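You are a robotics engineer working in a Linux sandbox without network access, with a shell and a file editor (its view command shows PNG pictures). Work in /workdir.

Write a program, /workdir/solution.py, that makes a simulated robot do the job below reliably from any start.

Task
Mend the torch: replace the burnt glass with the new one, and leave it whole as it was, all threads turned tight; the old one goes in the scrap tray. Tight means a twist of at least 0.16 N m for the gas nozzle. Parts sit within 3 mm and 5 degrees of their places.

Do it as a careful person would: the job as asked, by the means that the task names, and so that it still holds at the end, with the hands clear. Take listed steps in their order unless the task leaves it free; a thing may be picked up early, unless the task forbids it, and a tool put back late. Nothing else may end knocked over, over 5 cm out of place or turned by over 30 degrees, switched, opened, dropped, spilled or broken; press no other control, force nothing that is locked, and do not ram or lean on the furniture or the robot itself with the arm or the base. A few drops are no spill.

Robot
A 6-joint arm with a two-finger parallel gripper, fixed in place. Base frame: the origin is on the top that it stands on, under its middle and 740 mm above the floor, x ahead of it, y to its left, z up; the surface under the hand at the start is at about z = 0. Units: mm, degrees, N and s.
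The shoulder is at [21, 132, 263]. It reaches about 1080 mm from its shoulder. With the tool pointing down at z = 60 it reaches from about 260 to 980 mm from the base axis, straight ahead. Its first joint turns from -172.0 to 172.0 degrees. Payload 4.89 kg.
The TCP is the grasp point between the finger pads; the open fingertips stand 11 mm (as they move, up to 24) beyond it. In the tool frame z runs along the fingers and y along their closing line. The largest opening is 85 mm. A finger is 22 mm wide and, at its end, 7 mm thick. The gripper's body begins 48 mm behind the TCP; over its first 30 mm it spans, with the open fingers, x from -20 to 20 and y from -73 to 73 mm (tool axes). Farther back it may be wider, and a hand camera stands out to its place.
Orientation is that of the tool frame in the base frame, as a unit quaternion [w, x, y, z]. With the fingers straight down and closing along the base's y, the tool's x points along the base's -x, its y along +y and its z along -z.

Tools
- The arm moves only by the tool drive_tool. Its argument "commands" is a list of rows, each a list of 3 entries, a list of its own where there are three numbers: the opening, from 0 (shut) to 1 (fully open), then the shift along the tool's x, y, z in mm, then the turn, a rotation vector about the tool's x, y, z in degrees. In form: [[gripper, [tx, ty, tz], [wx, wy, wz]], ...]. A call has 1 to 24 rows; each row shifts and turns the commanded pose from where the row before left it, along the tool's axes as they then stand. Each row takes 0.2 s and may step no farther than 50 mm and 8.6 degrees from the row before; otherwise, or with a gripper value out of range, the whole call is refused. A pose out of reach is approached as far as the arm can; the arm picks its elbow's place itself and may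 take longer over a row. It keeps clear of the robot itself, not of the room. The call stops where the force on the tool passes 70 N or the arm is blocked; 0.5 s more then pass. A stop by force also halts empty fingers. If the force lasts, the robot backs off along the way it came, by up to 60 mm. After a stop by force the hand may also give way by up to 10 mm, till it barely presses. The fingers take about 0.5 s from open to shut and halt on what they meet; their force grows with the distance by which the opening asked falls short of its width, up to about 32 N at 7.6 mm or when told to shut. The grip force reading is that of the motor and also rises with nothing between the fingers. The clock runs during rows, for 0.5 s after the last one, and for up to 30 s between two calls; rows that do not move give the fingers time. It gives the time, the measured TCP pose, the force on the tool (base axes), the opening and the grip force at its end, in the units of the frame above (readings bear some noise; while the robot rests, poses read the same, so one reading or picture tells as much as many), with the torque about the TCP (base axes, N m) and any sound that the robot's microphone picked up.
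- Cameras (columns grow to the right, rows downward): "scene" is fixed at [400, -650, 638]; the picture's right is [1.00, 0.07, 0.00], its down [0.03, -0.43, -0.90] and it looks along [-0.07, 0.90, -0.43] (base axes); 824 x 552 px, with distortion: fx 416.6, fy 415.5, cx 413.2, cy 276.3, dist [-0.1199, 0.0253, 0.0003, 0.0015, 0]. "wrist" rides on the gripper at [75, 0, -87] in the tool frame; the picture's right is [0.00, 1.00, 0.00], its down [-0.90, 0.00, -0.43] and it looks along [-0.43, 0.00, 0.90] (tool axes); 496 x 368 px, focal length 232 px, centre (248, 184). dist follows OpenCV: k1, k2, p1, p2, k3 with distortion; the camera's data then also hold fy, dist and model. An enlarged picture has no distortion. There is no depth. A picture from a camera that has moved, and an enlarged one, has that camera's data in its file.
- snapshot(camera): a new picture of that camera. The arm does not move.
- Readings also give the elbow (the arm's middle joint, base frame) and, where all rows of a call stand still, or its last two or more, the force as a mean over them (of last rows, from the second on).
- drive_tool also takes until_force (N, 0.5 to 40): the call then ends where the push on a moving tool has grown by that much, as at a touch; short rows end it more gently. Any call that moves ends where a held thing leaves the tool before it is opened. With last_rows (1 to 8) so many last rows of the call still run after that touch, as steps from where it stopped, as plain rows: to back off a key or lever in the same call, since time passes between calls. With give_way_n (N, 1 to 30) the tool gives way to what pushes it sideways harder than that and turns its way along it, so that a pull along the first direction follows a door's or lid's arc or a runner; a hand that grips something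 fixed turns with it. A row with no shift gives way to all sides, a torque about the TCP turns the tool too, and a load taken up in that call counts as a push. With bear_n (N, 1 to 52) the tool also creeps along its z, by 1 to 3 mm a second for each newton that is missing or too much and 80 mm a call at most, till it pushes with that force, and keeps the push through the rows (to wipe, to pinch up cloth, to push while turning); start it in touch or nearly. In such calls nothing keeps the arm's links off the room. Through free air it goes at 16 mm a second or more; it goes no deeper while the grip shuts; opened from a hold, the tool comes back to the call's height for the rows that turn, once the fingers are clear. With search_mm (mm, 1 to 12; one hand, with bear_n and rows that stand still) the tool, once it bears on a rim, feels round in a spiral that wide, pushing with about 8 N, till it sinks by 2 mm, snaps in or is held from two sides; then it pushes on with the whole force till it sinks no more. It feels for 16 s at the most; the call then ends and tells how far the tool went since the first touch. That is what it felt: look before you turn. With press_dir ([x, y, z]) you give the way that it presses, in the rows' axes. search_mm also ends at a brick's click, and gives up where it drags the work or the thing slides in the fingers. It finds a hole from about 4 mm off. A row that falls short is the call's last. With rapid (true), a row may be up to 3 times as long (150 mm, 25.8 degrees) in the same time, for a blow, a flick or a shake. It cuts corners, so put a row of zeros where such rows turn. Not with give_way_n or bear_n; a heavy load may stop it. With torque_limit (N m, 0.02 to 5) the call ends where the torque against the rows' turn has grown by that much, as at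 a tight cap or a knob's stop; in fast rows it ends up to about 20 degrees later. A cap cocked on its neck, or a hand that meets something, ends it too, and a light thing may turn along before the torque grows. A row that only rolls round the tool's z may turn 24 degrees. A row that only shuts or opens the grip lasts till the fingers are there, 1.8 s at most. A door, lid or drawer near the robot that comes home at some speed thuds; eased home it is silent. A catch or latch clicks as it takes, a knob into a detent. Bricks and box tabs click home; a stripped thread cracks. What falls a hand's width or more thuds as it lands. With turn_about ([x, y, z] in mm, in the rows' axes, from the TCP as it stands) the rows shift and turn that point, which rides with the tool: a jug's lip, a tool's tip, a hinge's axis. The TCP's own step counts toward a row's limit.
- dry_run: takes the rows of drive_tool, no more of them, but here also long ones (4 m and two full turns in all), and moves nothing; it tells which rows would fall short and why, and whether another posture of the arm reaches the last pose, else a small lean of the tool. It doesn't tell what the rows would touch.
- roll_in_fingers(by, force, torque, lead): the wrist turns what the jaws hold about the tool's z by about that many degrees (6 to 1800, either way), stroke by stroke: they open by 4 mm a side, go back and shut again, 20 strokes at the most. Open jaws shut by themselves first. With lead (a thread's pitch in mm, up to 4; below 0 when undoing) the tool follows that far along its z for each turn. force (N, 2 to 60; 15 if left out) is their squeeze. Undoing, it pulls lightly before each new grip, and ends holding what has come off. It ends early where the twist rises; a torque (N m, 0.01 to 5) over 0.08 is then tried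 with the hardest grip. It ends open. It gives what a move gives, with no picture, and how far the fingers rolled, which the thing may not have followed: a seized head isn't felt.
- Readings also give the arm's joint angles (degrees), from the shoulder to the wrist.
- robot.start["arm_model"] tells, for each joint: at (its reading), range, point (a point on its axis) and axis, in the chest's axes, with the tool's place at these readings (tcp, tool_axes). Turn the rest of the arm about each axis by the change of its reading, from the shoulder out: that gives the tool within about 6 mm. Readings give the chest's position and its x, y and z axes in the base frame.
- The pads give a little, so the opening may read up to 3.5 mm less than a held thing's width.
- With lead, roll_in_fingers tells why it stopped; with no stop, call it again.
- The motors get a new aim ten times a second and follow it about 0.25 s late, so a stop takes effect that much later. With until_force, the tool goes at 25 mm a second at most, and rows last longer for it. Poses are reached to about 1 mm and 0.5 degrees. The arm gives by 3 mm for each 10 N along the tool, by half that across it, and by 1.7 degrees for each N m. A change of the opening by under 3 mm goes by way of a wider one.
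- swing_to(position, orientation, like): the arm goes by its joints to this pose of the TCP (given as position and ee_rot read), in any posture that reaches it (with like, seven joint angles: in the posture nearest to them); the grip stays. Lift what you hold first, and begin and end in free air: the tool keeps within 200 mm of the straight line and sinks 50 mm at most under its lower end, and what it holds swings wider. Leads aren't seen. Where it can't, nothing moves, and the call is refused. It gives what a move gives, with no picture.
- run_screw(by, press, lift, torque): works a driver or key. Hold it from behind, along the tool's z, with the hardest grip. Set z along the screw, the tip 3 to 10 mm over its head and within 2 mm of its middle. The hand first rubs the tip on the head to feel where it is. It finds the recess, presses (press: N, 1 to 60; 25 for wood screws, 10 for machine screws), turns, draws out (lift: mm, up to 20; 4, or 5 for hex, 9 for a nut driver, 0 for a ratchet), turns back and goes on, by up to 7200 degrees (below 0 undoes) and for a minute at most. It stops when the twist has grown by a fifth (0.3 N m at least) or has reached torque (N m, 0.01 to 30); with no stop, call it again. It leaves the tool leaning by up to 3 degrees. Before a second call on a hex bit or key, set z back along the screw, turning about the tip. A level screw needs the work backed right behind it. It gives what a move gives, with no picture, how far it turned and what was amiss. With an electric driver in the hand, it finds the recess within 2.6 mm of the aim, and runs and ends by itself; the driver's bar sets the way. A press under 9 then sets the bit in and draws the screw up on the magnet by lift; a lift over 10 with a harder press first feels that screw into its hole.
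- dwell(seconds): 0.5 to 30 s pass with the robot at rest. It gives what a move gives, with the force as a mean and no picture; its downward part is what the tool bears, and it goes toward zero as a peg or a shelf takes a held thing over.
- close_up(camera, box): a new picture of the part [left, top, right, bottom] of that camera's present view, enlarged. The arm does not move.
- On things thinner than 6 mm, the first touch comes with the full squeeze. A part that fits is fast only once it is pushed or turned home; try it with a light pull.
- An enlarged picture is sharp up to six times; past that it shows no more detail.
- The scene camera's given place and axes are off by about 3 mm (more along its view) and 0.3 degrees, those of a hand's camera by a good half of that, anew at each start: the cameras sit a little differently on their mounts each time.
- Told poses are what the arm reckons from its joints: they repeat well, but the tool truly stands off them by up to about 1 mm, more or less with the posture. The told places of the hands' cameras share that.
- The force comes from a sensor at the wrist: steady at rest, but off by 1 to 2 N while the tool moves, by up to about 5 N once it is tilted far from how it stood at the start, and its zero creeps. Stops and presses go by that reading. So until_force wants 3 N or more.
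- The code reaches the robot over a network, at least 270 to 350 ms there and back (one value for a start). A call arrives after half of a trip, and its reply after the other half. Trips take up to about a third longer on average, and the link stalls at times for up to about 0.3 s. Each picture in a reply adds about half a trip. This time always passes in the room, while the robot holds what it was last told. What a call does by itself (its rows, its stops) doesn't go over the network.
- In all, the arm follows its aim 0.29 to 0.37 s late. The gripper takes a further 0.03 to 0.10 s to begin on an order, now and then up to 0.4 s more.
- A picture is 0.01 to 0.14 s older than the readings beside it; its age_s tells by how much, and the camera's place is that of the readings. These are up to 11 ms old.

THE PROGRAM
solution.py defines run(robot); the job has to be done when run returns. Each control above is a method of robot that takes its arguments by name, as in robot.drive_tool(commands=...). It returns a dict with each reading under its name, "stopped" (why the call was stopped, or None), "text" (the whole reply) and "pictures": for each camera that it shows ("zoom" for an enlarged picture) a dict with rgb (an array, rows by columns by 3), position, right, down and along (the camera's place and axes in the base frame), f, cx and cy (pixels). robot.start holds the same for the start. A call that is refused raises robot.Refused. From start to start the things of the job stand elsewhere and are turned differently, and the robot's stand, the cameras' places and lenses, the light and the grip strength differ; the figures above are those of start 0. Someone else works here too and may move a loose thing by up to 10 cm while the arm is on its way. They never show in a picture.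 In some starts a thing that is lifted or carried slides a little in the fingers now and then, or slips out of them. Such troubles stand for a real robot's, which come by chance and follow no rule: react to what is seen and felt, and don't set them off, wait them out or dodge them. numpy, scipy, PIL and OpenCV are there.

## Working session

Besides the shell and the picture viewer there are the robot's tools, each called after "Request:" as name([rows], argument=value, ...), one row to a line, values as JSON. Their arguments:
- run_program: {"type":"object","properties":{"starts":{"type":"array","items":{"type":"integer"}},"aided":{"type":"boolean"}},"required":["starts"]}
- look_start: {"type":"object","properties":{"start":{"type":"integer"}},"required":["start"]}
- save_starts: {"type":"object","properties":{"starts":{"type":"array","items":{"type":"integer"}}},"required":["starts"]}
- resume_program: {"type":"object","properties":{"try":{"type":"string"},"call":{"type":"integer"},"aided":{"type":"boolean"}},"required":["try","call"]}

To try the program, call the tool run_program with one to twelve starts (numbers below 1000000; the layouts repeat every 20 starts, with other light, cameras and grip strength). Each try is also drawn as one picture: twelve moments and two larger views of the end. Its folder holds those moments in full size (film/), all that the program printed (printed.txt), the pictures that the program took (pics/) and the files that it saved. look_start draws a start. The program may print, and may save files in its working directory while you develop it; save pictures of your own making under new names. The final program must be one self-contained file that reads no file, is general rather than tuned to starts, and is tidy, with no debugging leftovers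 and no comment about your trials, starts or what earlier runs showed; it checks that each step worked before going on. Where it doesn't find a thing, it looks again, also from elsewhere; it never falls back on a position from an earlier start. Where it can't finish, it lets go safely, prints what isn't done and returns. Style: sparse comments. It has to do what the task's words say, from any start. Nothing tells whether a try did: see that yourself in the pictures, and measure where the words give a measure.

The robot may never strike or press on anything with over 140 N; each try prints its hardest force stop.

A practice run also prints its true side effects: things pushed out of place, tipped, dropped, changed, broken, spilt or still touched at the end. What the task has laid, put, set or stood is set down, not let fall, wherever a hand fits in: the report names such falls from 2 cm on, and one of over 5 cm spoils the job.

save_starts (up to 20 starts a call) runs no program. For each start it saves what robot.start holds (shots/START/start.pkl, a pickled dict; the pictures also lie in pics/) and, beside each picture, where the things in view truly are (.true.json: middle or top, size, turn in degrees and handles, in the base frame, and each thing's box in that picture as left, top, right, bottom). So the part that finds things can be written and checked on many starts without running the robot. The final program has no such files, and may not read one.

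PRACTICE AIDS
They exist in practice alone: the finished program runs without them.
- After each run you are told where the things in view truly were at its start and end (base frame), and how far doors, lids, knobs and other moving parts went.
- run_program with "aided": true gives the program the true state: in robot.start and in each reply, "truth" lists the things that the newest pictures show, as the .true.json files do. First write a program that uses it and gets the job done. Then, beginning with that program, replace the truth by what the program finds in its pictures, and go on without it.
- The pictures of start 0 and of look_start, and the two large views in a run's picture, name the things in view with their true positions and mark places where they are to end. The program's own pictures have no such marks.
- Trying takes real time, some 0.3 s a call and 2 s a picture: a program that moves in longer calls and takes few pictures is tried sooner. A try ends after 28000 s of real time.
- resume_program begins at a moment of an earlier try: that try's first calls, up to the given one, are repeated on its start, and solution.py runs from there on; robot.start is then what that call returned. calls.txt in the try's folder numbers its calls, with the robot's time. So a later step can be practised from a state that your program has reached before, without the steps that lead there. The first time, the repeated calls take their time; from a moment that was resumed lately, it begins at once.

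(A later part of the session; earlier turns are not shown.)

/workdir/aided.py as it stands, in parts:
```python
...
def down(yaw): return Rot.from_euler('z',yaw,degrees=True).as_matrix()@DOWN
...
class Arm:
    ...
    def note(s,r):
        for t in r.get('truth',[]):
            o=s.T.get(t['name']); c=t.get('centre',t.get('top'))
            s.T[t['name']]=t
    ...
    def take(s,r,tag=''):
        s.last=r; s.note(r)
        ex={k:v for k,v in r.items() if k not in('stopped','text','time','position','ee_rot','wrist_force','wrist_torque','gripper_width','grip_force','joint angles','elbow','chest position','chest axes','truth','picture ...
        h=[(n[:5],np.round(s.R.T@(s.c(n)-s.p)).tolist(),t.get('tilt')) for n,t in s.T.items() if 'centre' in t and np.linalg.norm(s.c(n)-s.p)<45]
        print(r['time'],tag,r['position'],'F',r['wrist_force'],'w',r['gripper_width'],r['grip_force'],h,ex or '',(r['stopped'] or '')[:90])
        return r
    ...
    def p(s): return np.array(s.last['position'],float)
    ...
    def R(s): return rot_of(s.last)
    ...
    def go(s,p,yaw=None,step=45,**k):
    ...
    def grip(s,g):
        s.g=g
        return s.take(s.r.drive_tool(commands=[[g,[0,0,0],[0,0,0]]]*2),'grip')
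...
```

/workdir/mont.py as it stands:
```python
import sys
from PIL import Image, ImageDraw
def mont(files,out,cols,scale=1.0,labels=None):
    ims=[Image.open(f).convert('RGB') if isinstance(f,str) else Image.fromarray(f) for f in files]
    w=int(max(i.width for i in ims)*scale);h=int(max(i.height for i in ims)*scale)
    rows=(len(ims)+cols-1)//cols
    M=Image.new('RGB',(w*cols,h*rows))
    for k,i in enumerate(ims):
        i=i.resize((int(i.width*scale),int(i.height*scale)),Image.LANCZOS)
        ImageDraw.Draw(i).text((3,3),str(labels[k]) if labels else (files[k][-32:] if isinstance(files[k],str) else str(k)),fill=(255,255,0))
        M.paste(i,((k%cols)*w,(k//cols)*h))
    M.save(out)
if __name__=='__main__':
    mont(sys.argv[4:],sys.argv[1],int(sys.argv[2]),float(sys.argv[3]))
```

```bash
cd /workdir; for s in 1 2 6 9 11 13 16 19 7; do echo == $s; grep ' roll ' runs/008_start$s/printed.txt | head -4 | sed "s/, ('brass[^)]*)//; s/, ('new[^)]*)//; s/('new[^)]*), //" | cut -c1-220; done; head -4 runs/008_start15/printed.txt | cut -c1-300; python3 -c "
import pickle
s=pickle.load(open('shots/15/start.pkl','rb'));print(s['text'],s['arm_model'])"; python3 mont.py v/a.png 2 1 runs/008_start15/film/00* shots/15/pics/000_scene.png
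```

```text
== 1
112.1 roll [469.9, 205.4, 114.1] F [0.4, 0.1, 0.3] w 71.1 0.0 [('gas n', [0.0, 0.0, -5.0], 0)] {'fingers rolled': -691.0, 'strokes': 6} 
186.8 roll [470.5, 204.7, 117.4] F [0.3, -0.1, 0.2] w 69.6 0.1 [('gas n', [0.0, 1.0, -4.0], 0)] {'fingers rolled': -617.0, 'strokes': 6} 
195.0 roll [470.2, 204.9, 122.3] F [-0.1, 0.1, -1.3] w 46.8 25.2 [('gas n', [-0.0, -0.0, -3.0], 1)] {'fingers rolled': -110.0, 'strokes': 2} it has come off its thread and is still held
403.6 roll [470.0, 205.1, 109.9] F [0.4, 0.2, -0.1] w 70.5 0.1 [('gas n', [0.0, 0.0, -6.0], 0)] {'fingers rolled': 1050.0, 'strokes': 7} 
== 2
110.6 roll [470.7, 205.1, 114.2] F [0.8, 0.3, -0.3] w 71.3 0.1 [('gas n', [-1.0, 0.0, -5.0], 0)] {'fingers rolled': -691.0, 'strokes': 6} 
185.0 roll [471.3, 205.3, 117.4] F [0.4, 0.6, -0.5] w 70.4 0.1 [('gas n', [1.0, 1.0, -4.0], 0)] {'fingers rolled': -597.0, 'strokes': 6} 
273.2 roll [471.1, 204.0, 121.1] F [1.0, 0.1, 0.3] w 71.5 0.1 [('gas n', [1.0, -1.0, 0.0], 0)] {'fingers rolled': -421.0, 'strokes': 10} it turns too hard, or the strokes slip, at about 1.13 N m
287.6 roll [471.6, 203.5, 121.7] F [1.2, 0.1, 0.2] w 72.4 0.2 [('gas n', [2.0, -0.0, 1.0], 0)] {'fingers rolled': -19.0, 'strokes': 2} it turns too hard, or the strokes slip, at about 1.20 N m
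== 6
112.7 roll [469.9, 155.6, 113.2] F [0.8, 0.1, -0.1] w 71.6 0.1 [('gas n', [0.0, 1.0, -6.0], 0)] {'fingers rolled': -691.0, 'strokes': 6} 
186.7 roll [470.2, 155.0, 116.7] F [0.2, -0.1, 0.3] w 72.4 0.1 [('gas n', [0.0, 0.0, -4.0], 0)] {'fingers rolled': -616.0, 'strokes': 6} 
264.2 roll [470.3, 155.1, 119.1] F [-0.3, -0.2, 0.3] w 71.2 0.1 [('gas n', [0.0, 0.0, -2.0], 0)] {'fingers rolled': -528.0, 'strokes': 8} 
337.8 roll [470.3, 155.2, 122.1] F [0.7, -0.2, 0.1] w 72.0 0.1 [('gas n', [0.0, 0.0, 1.0], 0)] {'fingers rolled': -508.0, 'strokes': 8} 
== 9
115.4 roll [420.2, 254.8, 113.7] F [-0.1, -0.1, -0.1] w 70.5 0.1 [('gas n', [-0.0, -0.0, -6.0], 0)] {'fingers rolled': -870.0, 'strokes': 6} 
148.0 roll [420.5, 254.6, 120.8] F [-0.1, 0.2, -1.5] w 46.7 37.7 [('gas n', [-0.0, 1.0, -6.0], 2)] {'fingers rolled': -360.0, 'strokes': 3} it has come off its thread and is still held
354.2 roll [420.3, 254.5, 110.4] F [-0.2, 0.4, 0.2] w 70.5 0.0 [('gas n', [0.0, -1.0, -6.0], 0)] {'fingers rolled': 1050.0, 'strokes': 7} 
377.0 roll [420.5, 254.8, 110.7] F [-0.7, -0.2, 0.3] w 70.5 0.1 [('gas n', [0.0, 0.0, -5.0], 0)] {'fingers rolled': 19.0, 'strokes': 2} the twist at the wrist rose to the torque asked for
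== 11
113.5 roll [630.4, -254.8, 113.6] F [-0.2, 0.3, -0.1] w 71.5 0.0 [('gas n', [0.0, 1.0, -5.0], 0)] {'fingers rolled': -691.0, 'strokes': 6} 
189.7 roll [629.7, -254.8, 117.7] F [0.0, 0.2, 0.5] w 72.4 0.0 [('gas n', [-0.0, -0.0, -3.0], 0)] {'fingers rolled': -614.0, 'strokes': 6} 
264.1 roll [629.8, -254.8, 120.3] F [0.7, -0.2, 0.0] w 71.5 0.0 [('gas n', [-0.0, -0.0, -1.0], 0)] {'fingers rolled': -536.0, 'strokes': 8} 
284.9 roll [630.1, -254.4, 126.8] F [0.4, -0.2, -0.8] w 48.0 38.1 [('gas n', [-0.0, -0.0, -0.0], 2)] {'fingers rolled': -280.0, 'strokes': 3} it has come off its thread and is still held
== 13
112.2 roll [583.5, -222.8, 113.8] F [-0.3, -0.3, 0.2] w 69.9 0.0 [('gas n', [0.0, 1.0, -5.0], 0)] {'fingers rolled': -691.0, 'strokes': 6} 
176.1 roll [582.9, -222.4, 122.3] F [0.7, 0.1, -1.7] w 46.7 42.0 [('gas n', [-0.0, -0.0, -4.0], 1)] {'fingers rolled': -720.0, 'strokes': 5} it has come off its thread and is still held
389.3 roll [583.5, -222.9, 110.8] F [-0.2, -0.7, 0.0] w 69.9 0.1 [('gas n', [-0.0, 0.0, -5.0], 0)] {'fingers rolled': 1050.0, 'strokes': 7} 
412.1 roll [584.0, -223.3, 111.1] F [-0.1, 0.1, 0.0] w 70.5 0.1 [('gas n', [1.0, -0.0, -5.0], 0)] {'fingers rolled': 18.0, 'strokes': 2} the twist at the wrist rose to the torque asked for
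== 16
115.5 roll [520.8, 104.9, 114.3] F [-0.3, 0.4, 0.4] w 71.6 0.2 [('gas n', [-1.0, 0.0, -5.0], 0)] {'fingers rolled': -691.0, 'strokes': 6} 
192.8 roll [520.7, 104.9, 117.1] F [-0.4, 0.3, 0.0] w 72.4 0.1 [('gas n', [1.0, 1.0, -4.0], 0)] {'fingers rolled': -614.0, 'strokes': 6} 
262.4 roll [521.0, 105.1, 119.4] F [-0.1, -0.2, 0.3] w 71.2 0.1 [('gas n', [1.0, 1.0, -2.0], 0)] {'fingers rolled': -349.0, 'strokes': 8} 
328.5 roll [521.0, 104.5, 124.7] F [-0.2, 0.1, 0.5] w 71.2 0.1 [('gas n', [-1.0, 0.0, 4.0], 0)] {'fingers rolled': -641.0, 'strokes': 6} 
== 19
120.0 roll [244.7, -630.2, 114.5] F [0.9, 0.7, -0.3] w 71.0 0.0 [('gas n', [-0.0, -0.0, -6.0], 0)] {'fingers rolled': -871.0, 'strokes': 7} 
203.1 roll [244.9, -629.9, 119.0] F [0.8, 0.8, -0.7] w 70.7 0.0 [('gas n', [-0.0, 0.0, -2.0], 0)] {'fingers rolled': -646.0, 'strokes': 8} 
276.3 roll [244.3, -631.1, 123.0] F [0.7, 0.0, 0.3] w 72.4 0.1 [('gas n', [1.0, 1.0, 2.0], 0)] {'fingers rolled': -507.0, 'strokes': 8} 
356.0 roll [244.7, -630.1, 129.4] F [0.3, 0.8, -0.4] w 71.8 0.1 [('gas n', [0.0, 0.0, 8.0], 0)] {'fingers rolled': -437.0, 'strokes': 8} 
== 7
112.1 roll [419.5, 255.1, 112.4] F [0.1, -0.4, -0.8] w 70.4 0.0 [('gas n', [0.0, 0.0, -7.0], 0)] {'fingers rolled': -691.0, 'strokes': 6} 
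185.4 roll [420.3, 255.1, 116.3] F [0.2, -0.1, -0.5] w 70.4 0.1 [('gas n', [0.0, 0.0, -5.0], 0)] {'fingers rolled': -617.0, 'strokes': 6} 
254.7 roll [420.5, 255.3, 119.6] F [-0.1, -0.1, -0.4] w 72.0 0.2 [('gas n', [0.0, 0.0, -1.0], 0)] {'fingers rolled': -369.0, 'strokes': 8} 
327.2 roll [420.3, 255.5, 122.4] F [0.4, -0.4, -0.4] w 71.6 0.0 [('gas n', [1.0, 0.0, 1.0], 0)] {'fingers rolled': -539.0, 'strokes': 8} 
1.2 go [-266.2, -728.7, 436.9] F [0.7, 0.6, -0.1] w 85.3 0.0 []  
2.4 go [-262.4, -727.7, 436.7] F [-0.4, 0.1, -0.5] w 85.3 0.2 [] {'out of reach, approached as far as the arm can': "row 1 (row 1: the arm would meet the robot's body; short by 39.0 mm and 4.0 degrees)"} 
4.6 go [-261.3, -727.0, 436.5] F [0.8, 0.2, -1.0] w 85.3 0.1 [] {'out of reach, approached as far as the arm can': "row 1 (row 1: the arm would meet the robot's body; short by 41.0 mm and 2.0 degrees)"} 
6.7 go [-261.3, -727.0, 436.4] F [0.6, 0.1, -1.0] w 85.3 0.1 [] {'out of reach, approached as far as the arm can': "row 1 (row 1: the arm would meet the robot's body; short by 34.0 mm and 8.0 degrees)"} 
time: 0.0
position: [-266.0, -728.8, 437.0]
ee_rot: [0.0, 0.0, 1.0, 0.0]
wrist_force: [0.0, 0.0, 0.0]
wrist_torque: [0.0, 0.0, 0.0]
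gripper_width: 85.3
grip_force: 0.0
joint angles: [-123.8, 48.7, 0.0, 21.1, 69.8, 90.0, -123.8]
elbow: [-112.1, -269.1, 543.0]
chest position: [0.2, 0.1, 263.0]
chest axes: [[1.0, 0.0004, 0.0], [-0.0004, 1.0, 0.0], [0.0, 0.0, 1.0]] {'at': [-123.79, 48.71, 0.0, 21.07, 69.79, 89.98, -123.8], 'range': [[-170.0, 170.0], [-95.0, 112.0], [0.0, 0.0], [2.0, 164.0], [-66.0, 273.0], [-170.0, 170.0], [-175.0, 175.0]], 'point': [[60.0, 0.0, 0.0], [174.7, -76.7, 0.0], [174.7, -76.7, 0.0], [-111.8, -269.3, 280.5], [-316.3, -575.0, 416.0], [-210.8, -645.6, 416.0], [-266.4, -728.8, 316.0]], 'axis': [[0.0, 0.0, 1.0], [0.8311, -0.5561, 0.0], [0.0, 0.0, 0.0], [0.8311, -0.5561, 0.0], [-0.8311, 0.5561, 0.0], [0.5561, 0.8311, -0.0002], [0.0001, -0.0004, -1.0]], 'slides': [False, False, False, False, False, False, False], 'tcp': [-266.4, -728.8, 174.0], 'tool_axes': [[-1.0, -0.0003, -0.0001], [-0.0003, 1.0, -0.0004], [0.0001, -0.0004, -1.0]]}
```

View /workdir/v/a.png

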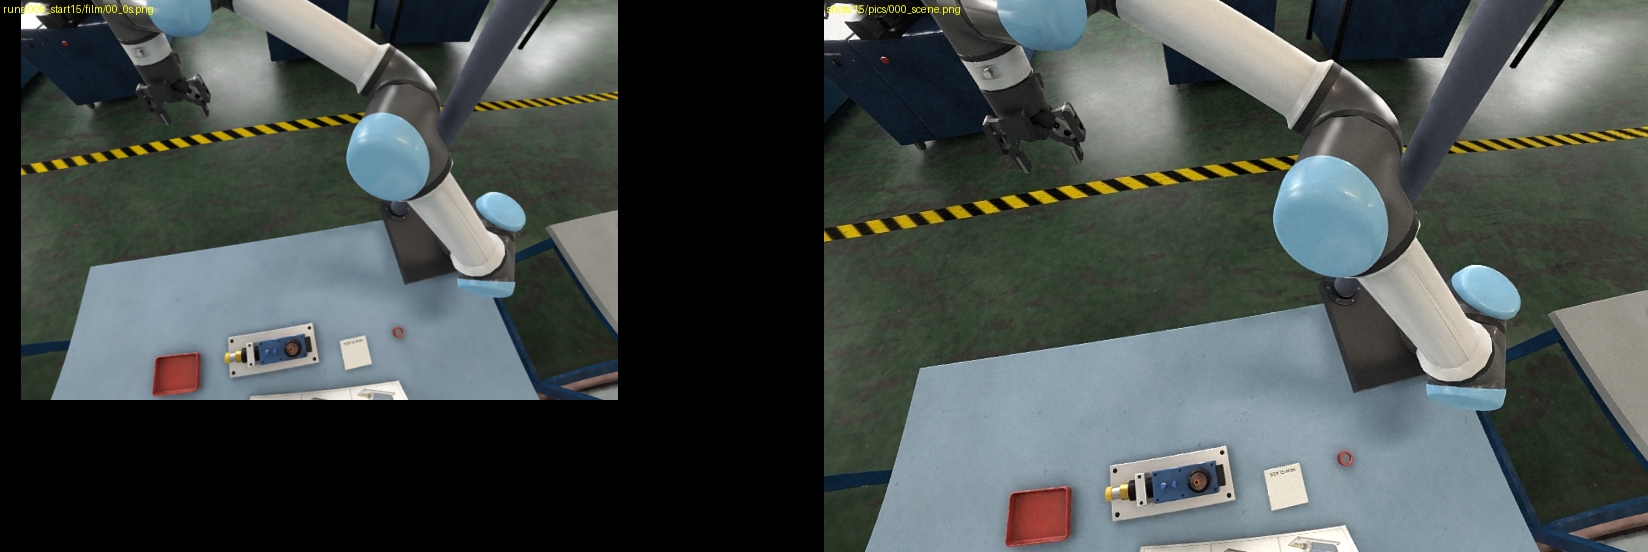

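```bash
cd /workdir; python3 -c "
import pickle
for i in range(20):
    s=pickle.load(open(f'shots/{i}/start.pkl','rb'));print(i,s['chest position'],s['arm_model']['point'][0],end=' ; ')"; grep -n roll runs/008_start6/calls.txt | head -2
sed '/^def job/,$d' aided.py > solution.py; cat >> solution.py <<'E'
def run(robot):
    def d(rows,tag,**k):
        r=robot.drive_tool(commands=rows,**k)
        t=[t for t in r['truth'] if t['name']=='gas nozzle'][0]
        print(r['time'],tag,r['position'],'J7',r['joint angles'][6],'F',r['wrist_force'],'tz',r['wrist_torque'][2],'w',r['gripper_width'],t['centre'],t['yaw'],t['tilt'],(r['stopped'] or '')[:70])
        return r
    Z=[0,0,0]
    r=robot.start
    for k in range(7):
        d([[.7,Z,Z]]*2,'open')
        j=r['joint angles'][6]; n=int(np.ceil((160-j)/23))
        d([[.7,Z,[0,0,(160-j)/n]]]*n,'back')
        d([[0,Z,Z]]*2,'shut')
        for h in range(2):
            r=d([[0,[0,0,-1.5*20/360],[0,0,-20]]]*8,'turn',torque_limit=0.9)
            z=r['position'][2]
            r=d([[0,[0,0,-2],Z]]*4,'pull',until_force=6)
            if not r['stopped']:
                d([[0,[0,0,-10],Z]]*4,'off',until_force=6); return
            r=d([[0,[0,0,r['position'][2]-z],Z]],'ease')
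E
```

```text
0 [0.0, -0.0, 263.1] [60.0, 0.0, 0.0] ; 1 [0.2, 0.1, 263.0] [60.0, 0.0, 0.0] ; 2 [-0.2, -0.1, 263.1] [60.0, 0.0, 0.0] ; 3 [-0.0, 0.0, 263.1] [60.0, 0.0, 0.0] ; 4 [0.1, -0.1, 263.0] [60.0, 0.0, 0.0] ; 5 [-0.0, 0.0, 263.0] [60.0, 0.0, 0.0] ; 6 [-0.2, 0.0, 262.9] [60.0, 0.0, 0.0] ; 7 [0.3, 0.0, 263.0] [60.0, 0.0, 0.0] ; 8 [0.0, -0.0, 263.1] [60.0, 0.0, 0.0] ; 9 [0.1, -0.2, 263.1] [60.0, 0.0, 0.0] ; 10 [-0.0, -0.2, 263.1] [60.0, 0.0, 0.0] ; 11 [0.2, -0.0, 263.0] [60.0, 0.0, 0.0] ; 12 [-0.1, -0.1, 263.1] [60.0, 0.0, 0.0] ; 13 [-0.1, 0.1, 263.0] [60.0, 0.0, 0.0] ; 14 [0.0, -0.1, 263.0] [60.0, 0.0, 0.0] ; 15 [0.2, 0.1, 263.0] [60.0, 0.0, 0.0] ; 16 [0.0, 0.1, 263.1] [60.0, 0.0, 0.0] ; 17 [0.1, 0.0, 263.1] [60.0, 0.0, 0.0] ; 18 [-0.1, 0.2, 263.1] [60.0, 0.0, 0.0] ; 19 [0.1, 0.1, 263.1] [60.0, 0.0, 0.0] ; 27:27 112.7 s roll_in_fingers
28:28 186.7 s roll_in_fingers
```

Request:
resume_program(try="008_start6", call=26, aided=true)

```text
start 6: the program ran to its end; ended at 117 s after 33 calls; force stops 0; side effects: lh nozzle is still touched; picture: runs/009_start6/film.png
truly, at the start (base frame, mm): new glass middle [298.0, 332.0, 9.0], turned -41.0 degrees; gas nozzle middle [470.0, 155.0, 116.0], turned 0.0 degrees; scrap top [779.0, 284.0, 4.0], turned -18.0 degrees; leaflet middle [492.0, 495.0, 133.0], turned 6.0 degrees
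truly, at the end (base frame, mm): new glass middle [298.0, 332.0, 9.0], turned -41.0 degrees; brass gas ring middle [470.0, 155.0, 103.0], turned 0.0 degrees; gas nozzle middle [470.0, 155.0, 168.0], turned 39.0 degrees; burnt glass middle [470.0, 155.0, 91.0], turned 0.0 degrees; scrap top [779.0, 284.0, 4.0], turned -18.0 degrees; leaflet middle [492.0, 495.0, 133.0], turned 6.0 degrees; scrap tray middle [779.0, 284.0, 13.0], turned -18.0 degrees
urn [470.0, 155.1, 111.6] J7 0.2 F [0.7, 0.6, -0.2] tz -0.03 w 48.4 [470.0, 155.0, 118.0] 120.0 0 
77.5 pull [470.0, 155.1, 111.6] J7 0.2 F [0.2, 0.1, -0.5] tz 0.01 w 48.4 [470.0, 155.0, 118.0] 120.0 0 stopped in row 3: the force on the tool changed by as much as was aske
78.7 ease [470.0, 155.1, 111.6] J7 0.2 F [0.2, 0.2, -0.5] tz 0.0 w 48.4 [470.0, 155.0, 118.0] 120.0 0 
81.3 turn [470.1, 155.1, 112.2] J7 -159.7 F [0.3, -0.6, 0.9] tz -0.03 w 48.4 [470.0, 155.0, 119.0] -81.0 0 
82.8 pull [470.1, 155.1, 112.2] J7 -159.7 F [0.1, -0.7, 0.0] tz 0.0 w 48.4 [470.0, 155.0, 119.0] -81.0 0 stopped in row 3: the force on the tool changed by as much as was aske
84.0 ease [470.1, 155.1, 112.2] J7 -159.7 F [0.7, -0.5, 0.3] tz 0.0 w 48.4 [470.0, 155.0, 119.0] -81.0 0 
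85.6 open [470.1, 155.1, 112.2] J7 -160.2 F [0.0, -0.6, 0.0] tz 0.01 w 59.6 [470.0, 155.0, 119.0] -81.0 0 
89.4 back [469.9, 154.9, 111.8] J7 159.9 F [0.1, 0.4, 0.2] tz -0.01 w 59.6 [470.0, 155.0, 119.0] -81.0 0 
91.0 shut [469.8, 155.0, 112.2] J7 159.8 F [0.1, 0.0, -0.2] tz 0.0 w 46.8 [470.0, 155.0, 119.0] -81.0 0 
93.6 turn [470.3, 155.2, 112.9] J7 -0.1 F [0.6, 0.5, 0.8] tz -0.03 w 46.8 [470.0, 155.0, 119.0] 79.0 0 
95.2 pull [470.3, 155.2, 113.0] J7 -0.1 F [-0.3, 0.1, 0.2] tz 0.01 w 46.8 [470.0, 155.0, 119.0] 79.0 0 stopped in row 3: the force on the tool changed by as much as was aske
96.4 ease [470.3, 155.2, 113.0] J7 -0.1 F [0.1, 0.2, 0.4] tz 0.0 w 46.8 [470.0, 155.0, 119.0] 79.0 0 
99.1 turn [469.8, 155.0, 113.5] J7 -160.0 F [-0.1, -0.4, -0.2] tz -0.04 w 46.8 [470.0, 155.0, 120.0] -121.0 0 
100.7 pull [469.8, 155.0, 113.5] J7 -160.2 F [0.0, -0.3, -0.2] tz 0.0 w 46.8 [470.0, 155.0, 120.0] -121.0 0 stopped in row 3: the force on the tool changed by as much as was aske
101.9 ease [469.8, 155.0, 113.5] J7 -160.2 F [0.6, -0.1, 0.1] tz 0.01 w 46.8 [470.0, 155.0, 120.0] -121.0 0 
103.5 open [469.8, 155.0, 113.5] J7 -160.2 F [0.3, -0.2, 0.4] tz 0.0 w 60.0 [470.0, 155.0, 120.0] -121.0 0 
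107.5 back [470.1, 155.2, 113.9] J7 160.1 F [-0.2, 0.1, -0.1] tz 0.0 w 60.4 [470.0, 155.0, 120.0] -121.0 0 
109.8 shut [470.2, 155.2, 114.3] J7 160.2 F [-0.1, 0.0, 2.9] tz 0.0 w 48.0 [470.0, 155.0, 120.0] -121.0 0 
112.3 turn [469.7, 155.4, 114.8] J7 0.1 F [-0.3, 0.3, 0.5] tz -0.01 w 48.0 [470.0, 155.0, 121.0] 39.0 0 
114.2 pull [469.6, 155.3, 122.0] J7 0.0 F [-0.1, -0.2, -1.3] tz -0.01 w 48.0 [470.0, 155.0, 128.0] 39.0 0 
116.8 off [469.4, 155.3, 162.7] J7 0.0 F [0.1, 0.0, -0.6] tz 0.0 w 48.0 [470.0, 155.0, 168.0] 39.0 0
```

```bash
cd /workdir; cat runs/009_start6/printed.txt | cut -c1-150
```

```text
51.1 open [470.2, 155.2, 110.0] J7 0.5 F [0.5, -0.4, 0.4] tz 0.01 w 59.6 [470.0, 155.0, 116.0] 0.0 0 
53.5 back [470.1, 155.1, 109.7] J7 159.8 F [0.5, -0.8, 0.5] tz 0.01 w 59.6 [470.0, 155.0, 116.0] 0.0 0 
55.2 shut [470.2, 155.2, 109.8] J7 159.7 F [0.8, -0.6, 0.5] tz -0.01 w 48.0 [470.0, 155.0, 116.0] 0.0 0 
57.8 turn [469.9, 155.2, 110.5] J7 0.2 F [0.1, -0.1, 0.2] tz -0.02 w 48.0 [470.0, 155.0, 117.0] 160.0 0 
59.2 pull [469.9, 155.2, 110.5] J7 0.2 F [-0.5, -0.3, 0.0] tz 0.02 w 48.0 [470.0, 155.0, 117.0] 160.0 0 stopped in row 3: the force on the tool change
60.4 ease [469.9, 155.2, 110.4] J7 0.2 F [0.0, -0.4, -0.1] tz 0.02 w 48.0 [470.0, 155.0, 117.0] 160.0 0 
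63.0 turn [470.1, 155.2, 111.2] J7 -160.2 F [-0.2, -0.1, 0.8] tz -0.03 w 48.0 [470.0, 155.0, 117.0] -40.0 0 
64.5 pull [470.1, 155.2, 111.2] J7 -160.2 F [-0.5, -0.2, 0.0] tz 0.02 w 48.0 [470.0, 155.0, 117.0] -40.0 0 stopped in row 3: the force on the tool cha
65.7 ease [470.1, 155.2, 111.2] J7 -160.2 F [0.0, -0.1, 0.3] tz 0.02 w 48.0 [470.0, 155.0, 117.0] -40.0 0 
67.2 open [470.0, 155.2, 111.2] J7 -160.2 F [-0.2, -0.4, 0.3] tz 0.0 w 59.2 [470.0, 155.0, 117.0] -40.0 0 
71.1 back [469.9, 155.0, 111.0] J7 160.0 F [0.5, -0.5, -0.1] tz 0.0 w 59.2 [470.0, 155.0, 117.0] -40.0 0 
73.3 shut [470.0, 155.2, 111.1] J7 159.9 F [0.3, -0.2, 0.0] tz 0.01 w 48.4 [470.0, 155.0, 117.0] -40.0 0 
76.0 turn [470.0, 155.1, 111.6] J7 0.2 F [0.7, 0.6, -0.2] tz -0.03 w 48.4 [470.0, 155.0, 118.0] 120.0 0 
77.5 pull [470.0, 155.1, 111.6] J7 0.2 F [0.2, 0.1, -0.5] tz 0.01 w 48.4 [470.0, 155.0, 118.0] 120.0 0 stopped in row 3: the force on the tool changed
78.7 ease [470.0, 155.1, 111.6] J7 0.2 F [0.2, 0.2, -0.5] tz 0.0 w 48.4 [470.0, 155.0, 118.0] 120.0 0 
81.3 turn [470.1, 155.1, 112.2] J7 -159.7 F [0.3, -0.6, 0.9] tz -0.03 w 48.4 [470.0, 155.0, 119.0] -81.0 0 
82.8 pull [470.1, 155.1, 112.2] J7 -159.7 F [0.1, -0.7, 0.0] tz 0.0 w 48.4 [470.0, 155.0, 119.0] -81.0 0 stopped in row 3: the force on the tool chang
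84.0 ease [470.1, 155.1, 112.2] J7 -159.7 F [0.7, -0.5, 0.3] tz 0.0 w 48.4 [470.0, 155.0, 119.0] -81.0 0 
85.6 open [470.1, 155.1, 112.2] J7 -160.2 F [0.0, -0.6, 0.0] tz 0.01 w 59.6 [470.0, 155.0, 119.0] -81.0 0 
89.4 back [469.9, 154.9, 111.8] J7 159.9 F [0.1, 0.4, 0.2] tz -0.01 w 59.6 [470.0, 155.0, 119.0] -81.0 0 
91.0 shut [469.8, 155.0, 112.2] J7 159.8 F [0.1, 0.0, -0.2] tz 0.0 w 46.8 [470.0, 155.0, 119.0] -81.0 0 
93.6 turn [470.3, 155.2, 112.9] J7 -0.1 F [0.6, 0.5, 0.8] tz -0.03 w 46.8 [470.0, 155.0, 119.0] 79.0 0 
95.2 pull [470.3, 155.2, 113.0] J7 -0.1 F [-0.3, 0.1, 0.2] tz 0.01 w 46.8 [470.0, 155.0, 119.0] 79.0 0 stopped in row 3: the force on the tool changed
96.4 ease [470.3, 155.2, 113.0] J7 -0.1 F [0.1, 0.2, 0.4] tz 0.0 w 46.8 [470.0, 155.0, 119.0] 79.0 0 
99.1 turn [469.8, 155.0, 113.5] J7 -160.0 F [-0.1, -0.4, -0.2] tz -0.04 w 46.8 [470.0, 155.0, 120.0] -121.0 0 
100.7 pull [469.8, 155.0, 113.5] J7 -160.2 F [0.0, -0.3, -0.2] tz 0.0 w 46.8 [470.0, 155.0, 120.0] -121.0 0 stopped in row 3: the force on the tool ch
101.9 ease [469.8, 155.0, 113.5] J7 -160.2 F [0.6, -0.1, 0.1] tz 0.01 w 46.8 [470.0, 155.0, 120.0] -121.0 0 
103.5 open [469.8, 155.0, 113.5] J7 -160.2 F [0.3, -0.2, 0.4] tz 0.0 w 60.0 [470.0, 155.0, 120.0] -121.0 0 
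107.5 back [470.1, 155.2, 113.9] J7 160.1 F [-0.2, 0.1, -0.1] tz 0.0 w 60.4 [470.0, 155.0, 120.0] -121.0 0 
109.8 shut [470.2, 155.2, 114.3] J7 160.2 F [-0.1, 0.0, 2.9] tz 0.0 w 48.0 [470.0, 155.0, 120.0] -121.0 0 
112.3 turn [469.7, 155.4, 114.8] J7 0.1 F [-0.3, 0.3, 0.5] tz -0.01 w 48.0 [470.0, 155.0, 121.0] 39.0 0 
114.2 pull [469.6, 155.3, 122.0] J7 0.0 F [-0.1, -0.2, -1.3] tz -0.01 w 48.0 [470.0, 155.0, 128.0] 39.0 0 
116.8 off [469.4, 155.3, 162.7] J7 0.0 F [0.1, 0.0, -0.6] tz 0.0 w 48.0 [470.0, 155.0, 168.0] 39.0 0 
```

```bash
cd /workdir; paste -d' ' <(grep -n 'drive_tool\|roll' runs/008_start9/calls.txt | cut -d: -f2 | cut -d' ' -f1) <(grep -E '^[0-9.]+ (go|grip|roll)' runs/008_start9/printed.txt | cut -c1-60) | sed -n '50,60p'
sed '/^def job/,$d' aided.py > solution.py; cat >> solution.py <<'E'
def run(robot):
    import builtins
    global print
    Z=[0,0,0]
    a=Arm.__new__(Arm); a.r=robot;a.last=robot.start;a.g=0;a.T={};a.note(robot.start)
    print=lambda *x:None
    N=np.array([420,255.]);j=a.yaw
    def test(name,top,seat):
        for off in ([1,0],[0,1],[1.7,0],[0,-1.7],[-2.5,0],[0,2.5],[3.5,0]):
            a.go([*a.p[:2],top],j);a.go([*(N+off),top],j)
            r=a.go([*(N+off),seat-5],j,until_force=6)
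            builtins.print(name,off,np.round(a.p-[*N,seat],1),r['wrist_force'],r['wrist_torque'],a.T[name]['tilt'],np.round(a.c(name)-a.p))
            if a.p[2]>seat+1.5:
                r=a.take(robot.drive_tool(commands=[[0,Z,Z]]*8,bear_n=8,search_mm=4))
                builtins.print('    search',np.round(a.p-[*N,seat],1),r['wrist_force'],a.T[name]['tilt'],np.round(a.c(name)-a.p),r['text'].split('\n')[-1][:150])
        a.go([*a.p[:2],top],j);a.go([*N,top],j);a.go([*N,seat-5],j,until_force=6)
    test('new glass',126,115);a.grip(.55);a.go([*N,170],j)
    c=a.c('brass gas ring');a.go([*c[:2],170],j);a.go([*c[:2],31.5],j);a.grip(0);a.go([*c[:2],160],j);a.go([*N,160],j)
    test('brass gas ring',136,126);a.grip(.55);a.go([*N,190],j);a.grip(.85)
    c=a.c('gas nozzle');a.go([*c[:2],190],j);a.go([*c[:2],29.5],j);a.grip(0);a.go([*c[:2],175],j);a.go([*N,175],j)
    test('gas nozzle',146,114.3)
E
```

```text
77 225.5 grip [508.1, 60.2, 33.6] F [-0.3, -0.6, 0.6] w 30.0 37
78 227.7 go [507.8, 60.3, 150.1] F [-0.2, -0.1, -0.3] w 30.0 37
79 231.6 go [419.8, 254.6, 149.9] F [0.0, -0.2, -0.2] w 30.0 37
81 233.5 go [419.7, 254.4, 127.9] F [-0.6, -0.2, 0.3] w 30.0 38
83 235.3 go [419.8, 254.7, 128.9] F [-0.5, 0.0, -0.1] w 30.0 37
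84 237.2 go [420.1, 254.8, 115.5] F [-0.6, -0.1, 1.0] w 30.0 37
85 238.7 grip [420.2, 254.8, 115.5] F [-0.3, 0.1, 0.1] w 46.7 0
86 240.3 go [420.2, 254.8, 180.0] F [-0.4, 0.1, -0.1] w 46.7 0.
88 242.2 go [420.2, 254.8, 169.8] F [-0.3, -0.2, 0.2] w 46.7 0.
89 244.1 go [480.7, 135.0, 199.5] F [-0.3, -0.1, -0.1] w 46.7 0
91 246.4 go [479.4, 134.8, 91.6] F [-0.5, 0.0, 0.3] w 46.7 0.0 
```

Request:
resume_program(try="008_start9", call=81, aided=true)

```text
start 9: the program crashed; ended at 312 s after 33 calls; force stops 0; side effects: none; picture: runs/010_start9/film.png
truly, at the start (base frame, mm): new glass middle [508.0, 60.0, 9.0], turned 119.0 degrees; gas nozzle middle [420.0, 255.0, 116.0], turned 0.0 degrees; scrap top [723.0, 338.0, 4.0], turned -6.0 degrees; leaflet middle [344.0, 536.0, 133.0], turned -11.0 degrees
truly, at the end (base frame, mm): new glass middle [420.0, 255.0, 91.0], turned -140.0 degrees; brass gas ring middle [480.0, 135.0, 9.0], turned -15.0 degrees; gas nozzle middle [390.0, 134.0, 36.0], turned -14.0 degrees; burnt glass middle [724.0, 337.0, 13.0], turned 0.0 degrees; scrap top [723.0, 338.0, 4.0], turned -6.0 degrees; leaflet middle [344.0, 536.0, 133.0], turned -11.0 degrees; scrap tray middle [723.0, 338.0, 13.0], turned -6.0 degrees
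new glass [1, 0] [1.1 0.1 5.5] [-0.2, 0.2, 0.2] [-0.02, -0.01, 0.01] 9 [  1.  -0. -24.]
    search [0.1 0.  0. ] [-0.4, -0.7, 0.9] 0 [ -0.   0. -24.] stopped in row 8: it sank and bears again, or is held from two sides; the commanded pose is now the measured one
new glass [0, 1] [0.5 1.3 4.9] [-0.1, -0.4, 0.0] [0.05, 0.01, 0.02] 2 [ -0.  -0. -23.]
    search [ 0.6  0.  -1.2] [-0.4, -0.1, 0.7] 0 [  0.   0. -23.] stopped in row 8: it sank and bears again, or is held from two sides; the commanded pose is now the measured one
new glass [1.7, 0] [ 2.  -0.6  3.8] [0.0, 0.5, 0.2] [-0.05, 0.03, 0.01] 4 [  0.   1. -22.]
    search [-0.4 -0.5 -1.6] [-0.1, 0.1, 0.1] 0 [  0.   0. -22.] stopped in row 8: it sank and bears again, or is held from two sides; the commanded pose is now the measured one
new glass [0, -1.7] [ 0.3 -1.9  3.7] [-0.2, 0.0, 0.3] [0.0, 0.0, 0.01] 1 [ -0.  -0. -22.]
    search [ 0.4 -0.5 -2.5] [-0.2, -0.1, 1.0] 0 [ -0.   0. -22.] stopped in row 8: it sank and bears again, or is held from two sides; the commanded pose is now the measured one
new glass [-2.5, 0] [-2.4  0.1  3.1] [-0.3, -0.1, 0.0] [0.01, -0.01, 0.02] 4 [ -1.  -0. -21.]
    search [ 0.1 -0.2 -2.7] [-0.6, 0.4, 1.1] 0 [ -0.   0. -21.] stopped in row 8: it sank and bears again, or is held from two sides; the commanded pose is now the measured one
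new glass [0, 2.5] [0.2 3.  2.5] [-0.1, -0.2, 0.0] [0.03, 0.0, 0.01] 1 [ -0.   0. -20.]
    search [ 0.6  0.4 -3.2] [-0.6, -0.4, 0.9] 1 [ -1.  -0. -21.] stopped in row 8: it sank and bears again, or is held from two sides; the commanded pose is now the measured one
new glass [3.5, 0] [ 3.6 -0.1  2. ] [-0.1, -0.5, 0.2] [0.07, 0.01, 0.02] 2 [ -1.   0. -20.]
    search [ 0.   0.2 -3.3] [-0.2, 0.0, 0.9] 2 [  0.  -0. -20.] stopped in row 8: it sank and bears again, or is held from two sides; the commanded pose is now the measured one
Traceback (most recent call last):
  File "solution.py", line 87, in run
    c=a.c('brass gas ring');a.go([*c[:2],170],j);a.go([*c[:2],31.5],j);a.grip(0);a.go([*c[:2],160],j);a.go([*N,160],j)
  File "solution.py", line 21, in c
    def c(s,n): return np.array(s.T[n].get('centre',s.T[n].get('top')))
                                ~~~^^^
KeyError: 'brass gas ring'
```

```bash
cd /workdir; cat runs/010_start9/printed.txt | cut -c1-230 | head -24
```

```text
new glass [1, 0] [1.1 0.1 5.5] [-0.2, 0.2, 0.2] [-0.02, -0.01, 0.01] 9 [  1.  -0. -24.]
    search [0.1 0.  0. ] [-0.4, -0.7, 0.9] 0 [ -0.   0. -24.] stopped in row 8: it sank and bears again, or is held from two sides; the commanded pose is now the measured one
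new glass [0, 1] [0.5 1.3 4.9] [-0.1, -0.4, 0.0] [0.05, 0.01, 0.02] 2 [ -0.  -0. -23.]
    search [ 0.6  0.  -1.2] [-0.4, -0.1, 0.7] 0 [  0.   0. -23.] stopped in row 8: it sank and bears again, or is held from two sides; the commanded pose is now the measured one
new glass [1.7, 0] [ 2.  -0.6  3.8] [0.0, 0.5, 0.2] [-0.05, 0.03, 0.01] 4 [  0.   1. -22.]
    search [-0.4 -0.5 -1.6] [-0.1, 0.1, 0.1] 0 [  0.   0. -22.] stopped in row 8: it sank and bears again, or is held from two sides; the commanded pose is now the measured one
new glass [0, -1.7] [ 0.3 -1.9  3.7] [-0.2, 0.0, 0.3] [0.0, 0.0, 0.01] 1 [ -0.  -0. -22.]
    search [ 0.4 -0.5 -2.5] [-0.2, -0.1, 1.0] 0 [ -0.   0. -22.] stopped in row 8: it sank and bears again, or is held from two sides; the commanded pose is now the measured one
new glass [-2.5, 0] [-2.4  0.1  3.1] [-0.3, -0.1, 0.0] [0.01, -0.01, 0.02] 4 [ -1.  -0. -21.]
    search [ 0.1 -0.2 -2.7] [-0.6, 0.4, 1.1] 0 [ -0.   0. -21.] stopped in row 8: it sank and bears again, or is held from two sides; the commanded pose is now the measured one
new glass [0, 2.5] [0.2 3.  2.5] [-0.1, -0.2, 0.0] [0.03, 0.0, 0.01] 1 [ -0.   0. -20.]
    search [ 0.6  0.4 -3.2] [-0.6, -0.4, 0.9] 1 [ -1.  -0. -21.] stopped in row 8: it sank and bears again, or is held from two sides; the commanded pose is now the measured one
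new glass [3.5, 0] [ 3.6 -0.1  2. ] [-0.1, -0.5, 0.2] [0.07, 0.01, 0.02] 2 [ -1.   0. -20.]
    search [ 0.   0.2 -3.3] [-0.2, 0.0, 0.9] 2 [  0.  -0. -20.] stopped in row 8: it sank and bears again, or is held from two sides; the commanded pose is now the measured one
Traceback (most recent call last):
  File "solution.py", line 87, in run
    c=a.c('brass gas ring');a.go([*c[:2],170],j);a.go([*c[:2],31.5],j);a.grip(0);a.go([*c[:2],160],j);a.go([*N,160],j)
  File "solution.py", line 21, in c
    def c(s,n): return np.array(s.T[n].get('centre',s.T[n].get('top')))
                                ~~~^^^
```

```bash
cd /workdir; sed '/^def job/,$d' aided.py > solution.py; cat >> solution.py <<'E'
def run(robot):
    import builtins
    global print
    Z=[0,0,0]
    a=Arm.__new__(Arm); a.r=robot;a.last=robot.start;a.g=0;a.T={};a.note(robot.start)
    print=lambda *x:None
    N=np.array([420,255.]);j=a.yaw
    def fine(p,n=4,show=True):
        p=np.array(p,float);R=down(j)
        t=np.array([-p[1],p[0]-60,0]);t/=np.linalg.norm(t)
        for k in range(n):
            e=R.T@(p-a.p);w=Rot.from_matrix(a.R.T@R).as_rotvec(degrees=True)
            b=R.T@(np.array([0,0,6])+2.5*t)
            r=a.take(robot.drive_tool(commands=[[a.g,(b+e).tolist(),w.tolist()],[a.g,Z,Z],[a.g,(-b/2).tolist(),Z],[a.g,(-b/2).tolist(),Z],[a.g,Z,Z]]))
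            if show:builtins.print('fine',np.round(a.p-p,1),np.round(Rot.from_matrix(R.T@a.R).as_rotvec(degrees=True),2),r['joint angles'])
    fine([*N,124],5);fine([*(N+[.4,.4]),124],2);fine([*(N+[-.4,.4]),124],2)
    def test(name,top,seat,offs):
        for off in offs:
            a.go([*a.p[:2],top],j);fine([*(N+off),top],2,False);p=a.p
            r=a.take(robot.drive_tool(commands=[[0,[0,0,1],Z]]*min(24,int(top-seat+4)) if top-seat<20 else [[0,[0,0,2],Z]]*20,until_force=4))
            builtins.print(name,off,np.round(p[:2]-N,1),np.round(a.p-[*N,seat],1),a.T[name]['tilt'],np.round(a.c(name)-a.p))
            if a.p[2]>seat+1.5:
                r=a.take(robot.drive_tool(commands=[[0,Z,Z]]*8,bear_n=6,search_mm=3))
                builtins.print('    search',np.round(a.p-[*N,seat],1),a.T[name]['tilt'],np.round(a.c(name)-a.p),r['text'].split('\n')[-1][:50])
        a.go([*a.p[:2],top],j);fine([*N,top],2,False);a.go([*a.p[:2],seat-5],j,until_force=6)
    test('new glass',124,115.3,([0,0],[.5,0],[-.5,0],[0,.5],[0,-.5],[.8,0],[0,-.8]));a.grip(.55);a.go([*N,170],j)
    c=[480,135];a.go([*c[:2],170],j);a.go([*c[:2],31.5],j);a.grip(0);a.go([*c[:2],160],j);a.go([*N,160],j)
    test('brass gas ring',135,126,([0,0],[.6,0],[0,-.6],[-1,0],[0,1],[2,0]));a.grip(.55);a.go([*N,190],j);a.grip(.85)
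    c=[390,134];a.go([*c[:2],190],j);a.go([*c[:2],29.5],j);a.grip(0);a.go([*c[:2],175],j);a.go([*N,175],j)
    test('gas nozzle',146,114.3,([0,0],[.7,0],[0,-.7],[-1.2,0],[0,1.2],[2,0],[0,3]))
E
```

```text
(no output)
```

Request:
resume_program(try="008_start9", call=81, aided=true)

```text
start 9: the program ran to its end; ended at 532 s after 125 calls; force stops 2, the hardest at 70 N; side effects: lh nozzle is still touched; picture: runs/011_start9/film.png
truly, at the start (base frame, mm): new glass middle [508.0, 60.0, 9.0], turned 119.0 degrees; gas nozzle middle [420.0, 255.0, 116.0], turned 0.0 degrees; scrap top [723.0, 338.0, 4.0], turned -6.0 degrees; leaflet middle [344.0, 536.0, 133.0], turned -11.0 degrees
truly, at the end (base frame, mm): gas nozzle middle [420.0, 255.0, 121.0], turned -18.0 degrees; burnt glass middle [724.0, 337.0, 13.0], turned 0.0 degrees; scrap top [723.0, 338.0, 4.0], turned -6.0 degrees; leaflet middle [344.0, 536.0, 133.0], turned -11.0 degrees; scrap tray middle [723.0, 338.0, 13.0], turned -6.0 degrees
.1  0.4] [ 0.11  0.02 -0.04] [17.7, 11.5, 0.0, 131.5, 143.0, 90.1, 2.0]
fine [ 0.2  0.  -0.3] [ 0.11  0.02 -0.04] [17.7, 11.7, 0.0, 131.4, 143.1, 90.1, 2.0]
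fine [ 0.  -0.2  0.3] [ 0.11  0.02 -0.04] [17.7, 11.5, 0.0, 131.5, 143.0, 90.1, 2.0]
fine [ 0.1 -0.4 -0.1] [-0.36  0.07 -0.04] [17.4, 11.5, 0.0, 131.7, 143.2, 89.6, 1.7]
new glass [0, 0] [-0.3  0. ] [-0.4  0.3  0.6] 0 [  0.  -0. -25.]
new glass [0.5, 0] [ 0.8 -0.2] [0.5 0.  6.1] 1 [  0.   0. -24.]
    search [0.4 0.  0.3] 0 [  1.   0. -25.] stopped in row 8: it sank and bears again, or is h
new glass [-0.5, 0] [-0.8 -0.1] [-0.9 -0.1  0.3] 0 [  1.   0. -25.]
new glass [0, 0.5] [0.5 0.2] [0.2 0.1 5.1] 1 [ -0.  -0. -24.]
    search [-0.6 -0.3  0.3] 0 [  1.   0. -25.] stopped in row 8: it sank and bears again, or is h
new glass [0, -0.5] [-0.1 -1.1] [ 0.1 -0.7  0.2] 0 [ -0.  -0. -24.]
new glass [0.8, 0] [0.1 0.4] [0.  0.1 0.3] 0 [  0.  -0. -25.]
new glass [0, -0.8] [ 0.4 -0.7] [ 0.  -0.6  0.3] 0 [  0.  -0. -25.]
brass gas ring [0, 0] [0.7 0. ] [ 0.4 -0.1 -0.6] 0 [ -0.   0. -22.]
brass gas ring [0.6, 0] [ 0.7 -0.3] [ 0.8 -0.5 -0.3] 1 [  0.  -0. -23.]
brass gas ring [0, -0.6] [ 0.3 -0.5] [ 0.6 -0.3 -0.3] 0 [ -1.   0. -23.]
brass gas ring [-1, 0] [-1.3  0. ] [-1.3  0.1  5. ] 0 [ -1.  -0. -22.]
    search [-0.8 -0.2 -0.5] 0 [ -0.   0. -22.] stopped in row 8: it sank and bears again, or is h
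brass gas ring [0, 1] [0.4 1.2] [ 0.6  1.4 -0.3] 1 [ -1.  -0. -23.]
brass gas ring [2, 0] [1.4 0.2] [ 1.8  0.3 -0.4] 1 [ -1.  -0. -23.]
gas nozzle [0, 0] [-0.4  0. ] [ 0.5  0.1 -0.1] 0 [-0. -0.  7.]
gas nozzle [0.7, 0] [0.4 1.3] [ 0.6  1.5 35.9] 3 [ -1.   0. -29.]
    search [-0.6 -0.9 42.7] 0 [  1.   1. -36.] stops so far: 1, the hardest at 70 N
gas nozzle [0, -0.7] [1.2 0. ] [ 1.  -0.1 30.6] 0 [ -1.   0. -24.]
    search [-0.3  1.3 30.9] 1 [ -1.  -0. -24.] stopped in row 8: it sank and bears again, or is h
gas nozzle [-1.2, 0] [ 0.2 -0.5] [ 0.7 -0.3 30.8] 0 [ -1.   0. -24.]
    search [ 0.7 -0.3 30.8] 0 [ -1.   0. -24.] stopped in row 8: it sank and bears again, or is h
gas nozzle [0, 1.2] [0.3 1.5] [-0.6  0.9 35.1] 1 [ -0.   0. -24.]
    search [ 0.3 -0.1 30.7] 0 [ -0.   0. -24.] stops so far: 2, the hardest at 70 N
gas nozzle [2, 0] [4.  0.3] [ 3.9  0.3 33.9] 3 [ -1.  -0. -25.]
    search [ 0.8  0.7 31.4] 1 [ -1.  -1. -25.] stops so far: 2, the hardest at 70 N
gas nozzle [0, 3] [1.4 3.6] [ 1.   0.3 31.3] 0 [ -1.  -0. -25.]
    search [ 0.9  0.2 31.2] 0 [ -1.  -0. -24.] stopped in row 8: it sank and bears again, or is h
```

```bash
cd /workdir; cat runs/011_start9/printed.txt | cut -c1-230 | head -18
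```

```text
fine [0.9 0.1 0.9] [ 0.11  0.02 -0.04] [17.6, 11.5, 0.0, 131.4, 142.9, 90.1, 1.9]
fine [-0.5 -0.1 -1.1] [0.11 0.02 0.53] [17.7, 11.6, 0.0, 131.6, 143.3, 90.1, 2.5]
fine [0.  0.4 0.7] [ 0.11  0.02 -0.04] [17.7, 11.5, 0.0, 131.4, 142.9, 90.1, 2.0]
fine [-0.1  0.2  0. ] [ 0.11  0.02 -0.04] [17.7, 11.6, 0.0, 131.5, 143.0, 90.1, 2.0]
fine [ 0.  -0.7 -0.2] [-0.34 -0.05 -0.04] [17.3, 11.4, 0.0, 131.7, 143.2, 89.6, 1.6]
fine [-0.3 -0.1  0.4] [ 0.11  0.02 -0.04] [17.7, 11.5, 0.0, 131.5, 143.0, 90.1, 2.0]
fine [ 0.2  0.  -0.3] [ 0.11  0.02 -0.04] [17.7, 11.7, 0.0, 131.4, 143.1, 90.1, 2.0]
fine [ 0.  -0.2  0.3] [ 0.11  0.02 -0.04] [17.7, 11.5, 0.0, 131.5, 143.0, 90.1, 2.0]
fine [ 0.1 -0.4 -0.1] [-0.36  0.07 -0.04] [17.4, 11.5, 0.0, 131.7, 143.2, 89.6, 1.7]
new glass [0, 0] [-0.3  0. ] [-0.4  0.3  0.6] 0 [  0.  -0. -25.]
new glass [0.5, 0] [ 0.8 -0.2] [0.5 0.  6.1] 1 [  0.   0. -24.]
    search [0.4 0.  0.3] 0 [  1.   0. -25.] stopped in row 8: it sank and bears again, or is h
new glass [-0.5, 0] [-0.8 -0.1] [-0.9 -0.1  0.3] 0 [  1.   0. -25.]
new glass [0, 0.5] [0.5 0.2] [0.2 0.1 5.1] 1 [ -0.  -0. -24.]
    search [-0.6 -0.3  0.3] 0 [  1.   0. -25.] stopped in row 8: it sank and bears again, or is h
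new glass [0, -0.5] [-0.1 -1.1] [ 0.1 -0.7  0.2] 0 [ -0.  -0. -24.]
new glass [0.8, 0] [0.1 0.4] [0.  0.1 0.3] 0 [  0.  -0. -25.]
new glass [0, -0.8] [ 0.4 -0.7] [ 0.  -0.6  0.3] 0 [  0.  -0. -25.]
```

```bash
cd /workdir; cat > data.py <<'E'
import pickle,cv2,glob,numpy as np
def load(run):
    L=pickle.load(open(f'runs/{run}/log.pkl','rb'))
    for e in L: e['pic']['rgb']=cv2.imdecode(e['pic']['rgb'],1); e['run']=run
    return L
def every(pat='008_*'):
    out=[]
    for f in sorted(glob.glob(f'runs/{pat}/log.pkl')):
        if '008_start15' not in f: out+=load(f.split('/')[1])
    return out
E
python3 - <<'E'
from data import *; from mont import mont
D=every()
from collections import Counter
print(Counter(e['tag'] for e in D))
def sel(tags,n=99,step=1): return [e for e in D if e['tag'] in tags][::step][:n]
S=sel(['nozzle near'],9,4)+sel(['nozzle hand'],3)+sel(['gas nozzle hand'],6,2)+sel(['gas nozzle low'],3)+sel(['lostz'],8)[2:5]
mont([e['pic']['rgb'][:,70:426] for e in S],'v/a.png',8,0.65,[e['run'][9:]+' '+e['tag'] for e in S])
S=sel(['brass gas ring low'],10)+sel(['brass gas ring hand'],5,2)+sel(['brass gas ring hover'],5)+sel(['burnt glass low'],5)+sel(['burnt glass hand'],5)+sel(['new glass low'],5)+sel(['new glass hover'],5)
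mont([e['pic']['rgb'][:,70:426] for e in S],'v/b.png',10,0.55,[e['run'][9:]+' '+e['tag'] for e in S])
E
```

```text
Counter({'over': 36, 'nozzle far': 36, 'nozzle near': 36, 'gas nozzle hand': 11, 'brass gas ring high': 10, 'brass gas ring low': 10, 'brass gas ring hand': 10, 'brass gas ring put': 10, 'nozzle hand': 9, 'lost': 8, 'lostz': 8, 'spot': 6, 'gas nozzle put': 5, 'burnt glass high': 5, 'burnt glass low': 5, 'burnt glass hand': 5, 'tray': 5, 'burnt glass put': 5, 'new glass high': 5, 'new glass low': 5, 'new glass hand': 5, 'new glass hover': 5, 'new glass put': 5, 'brass gas ring hover': 5, 'gas nozzle high': 5, 'gas nozzle low': 5, 'nozzle end': 5})
```

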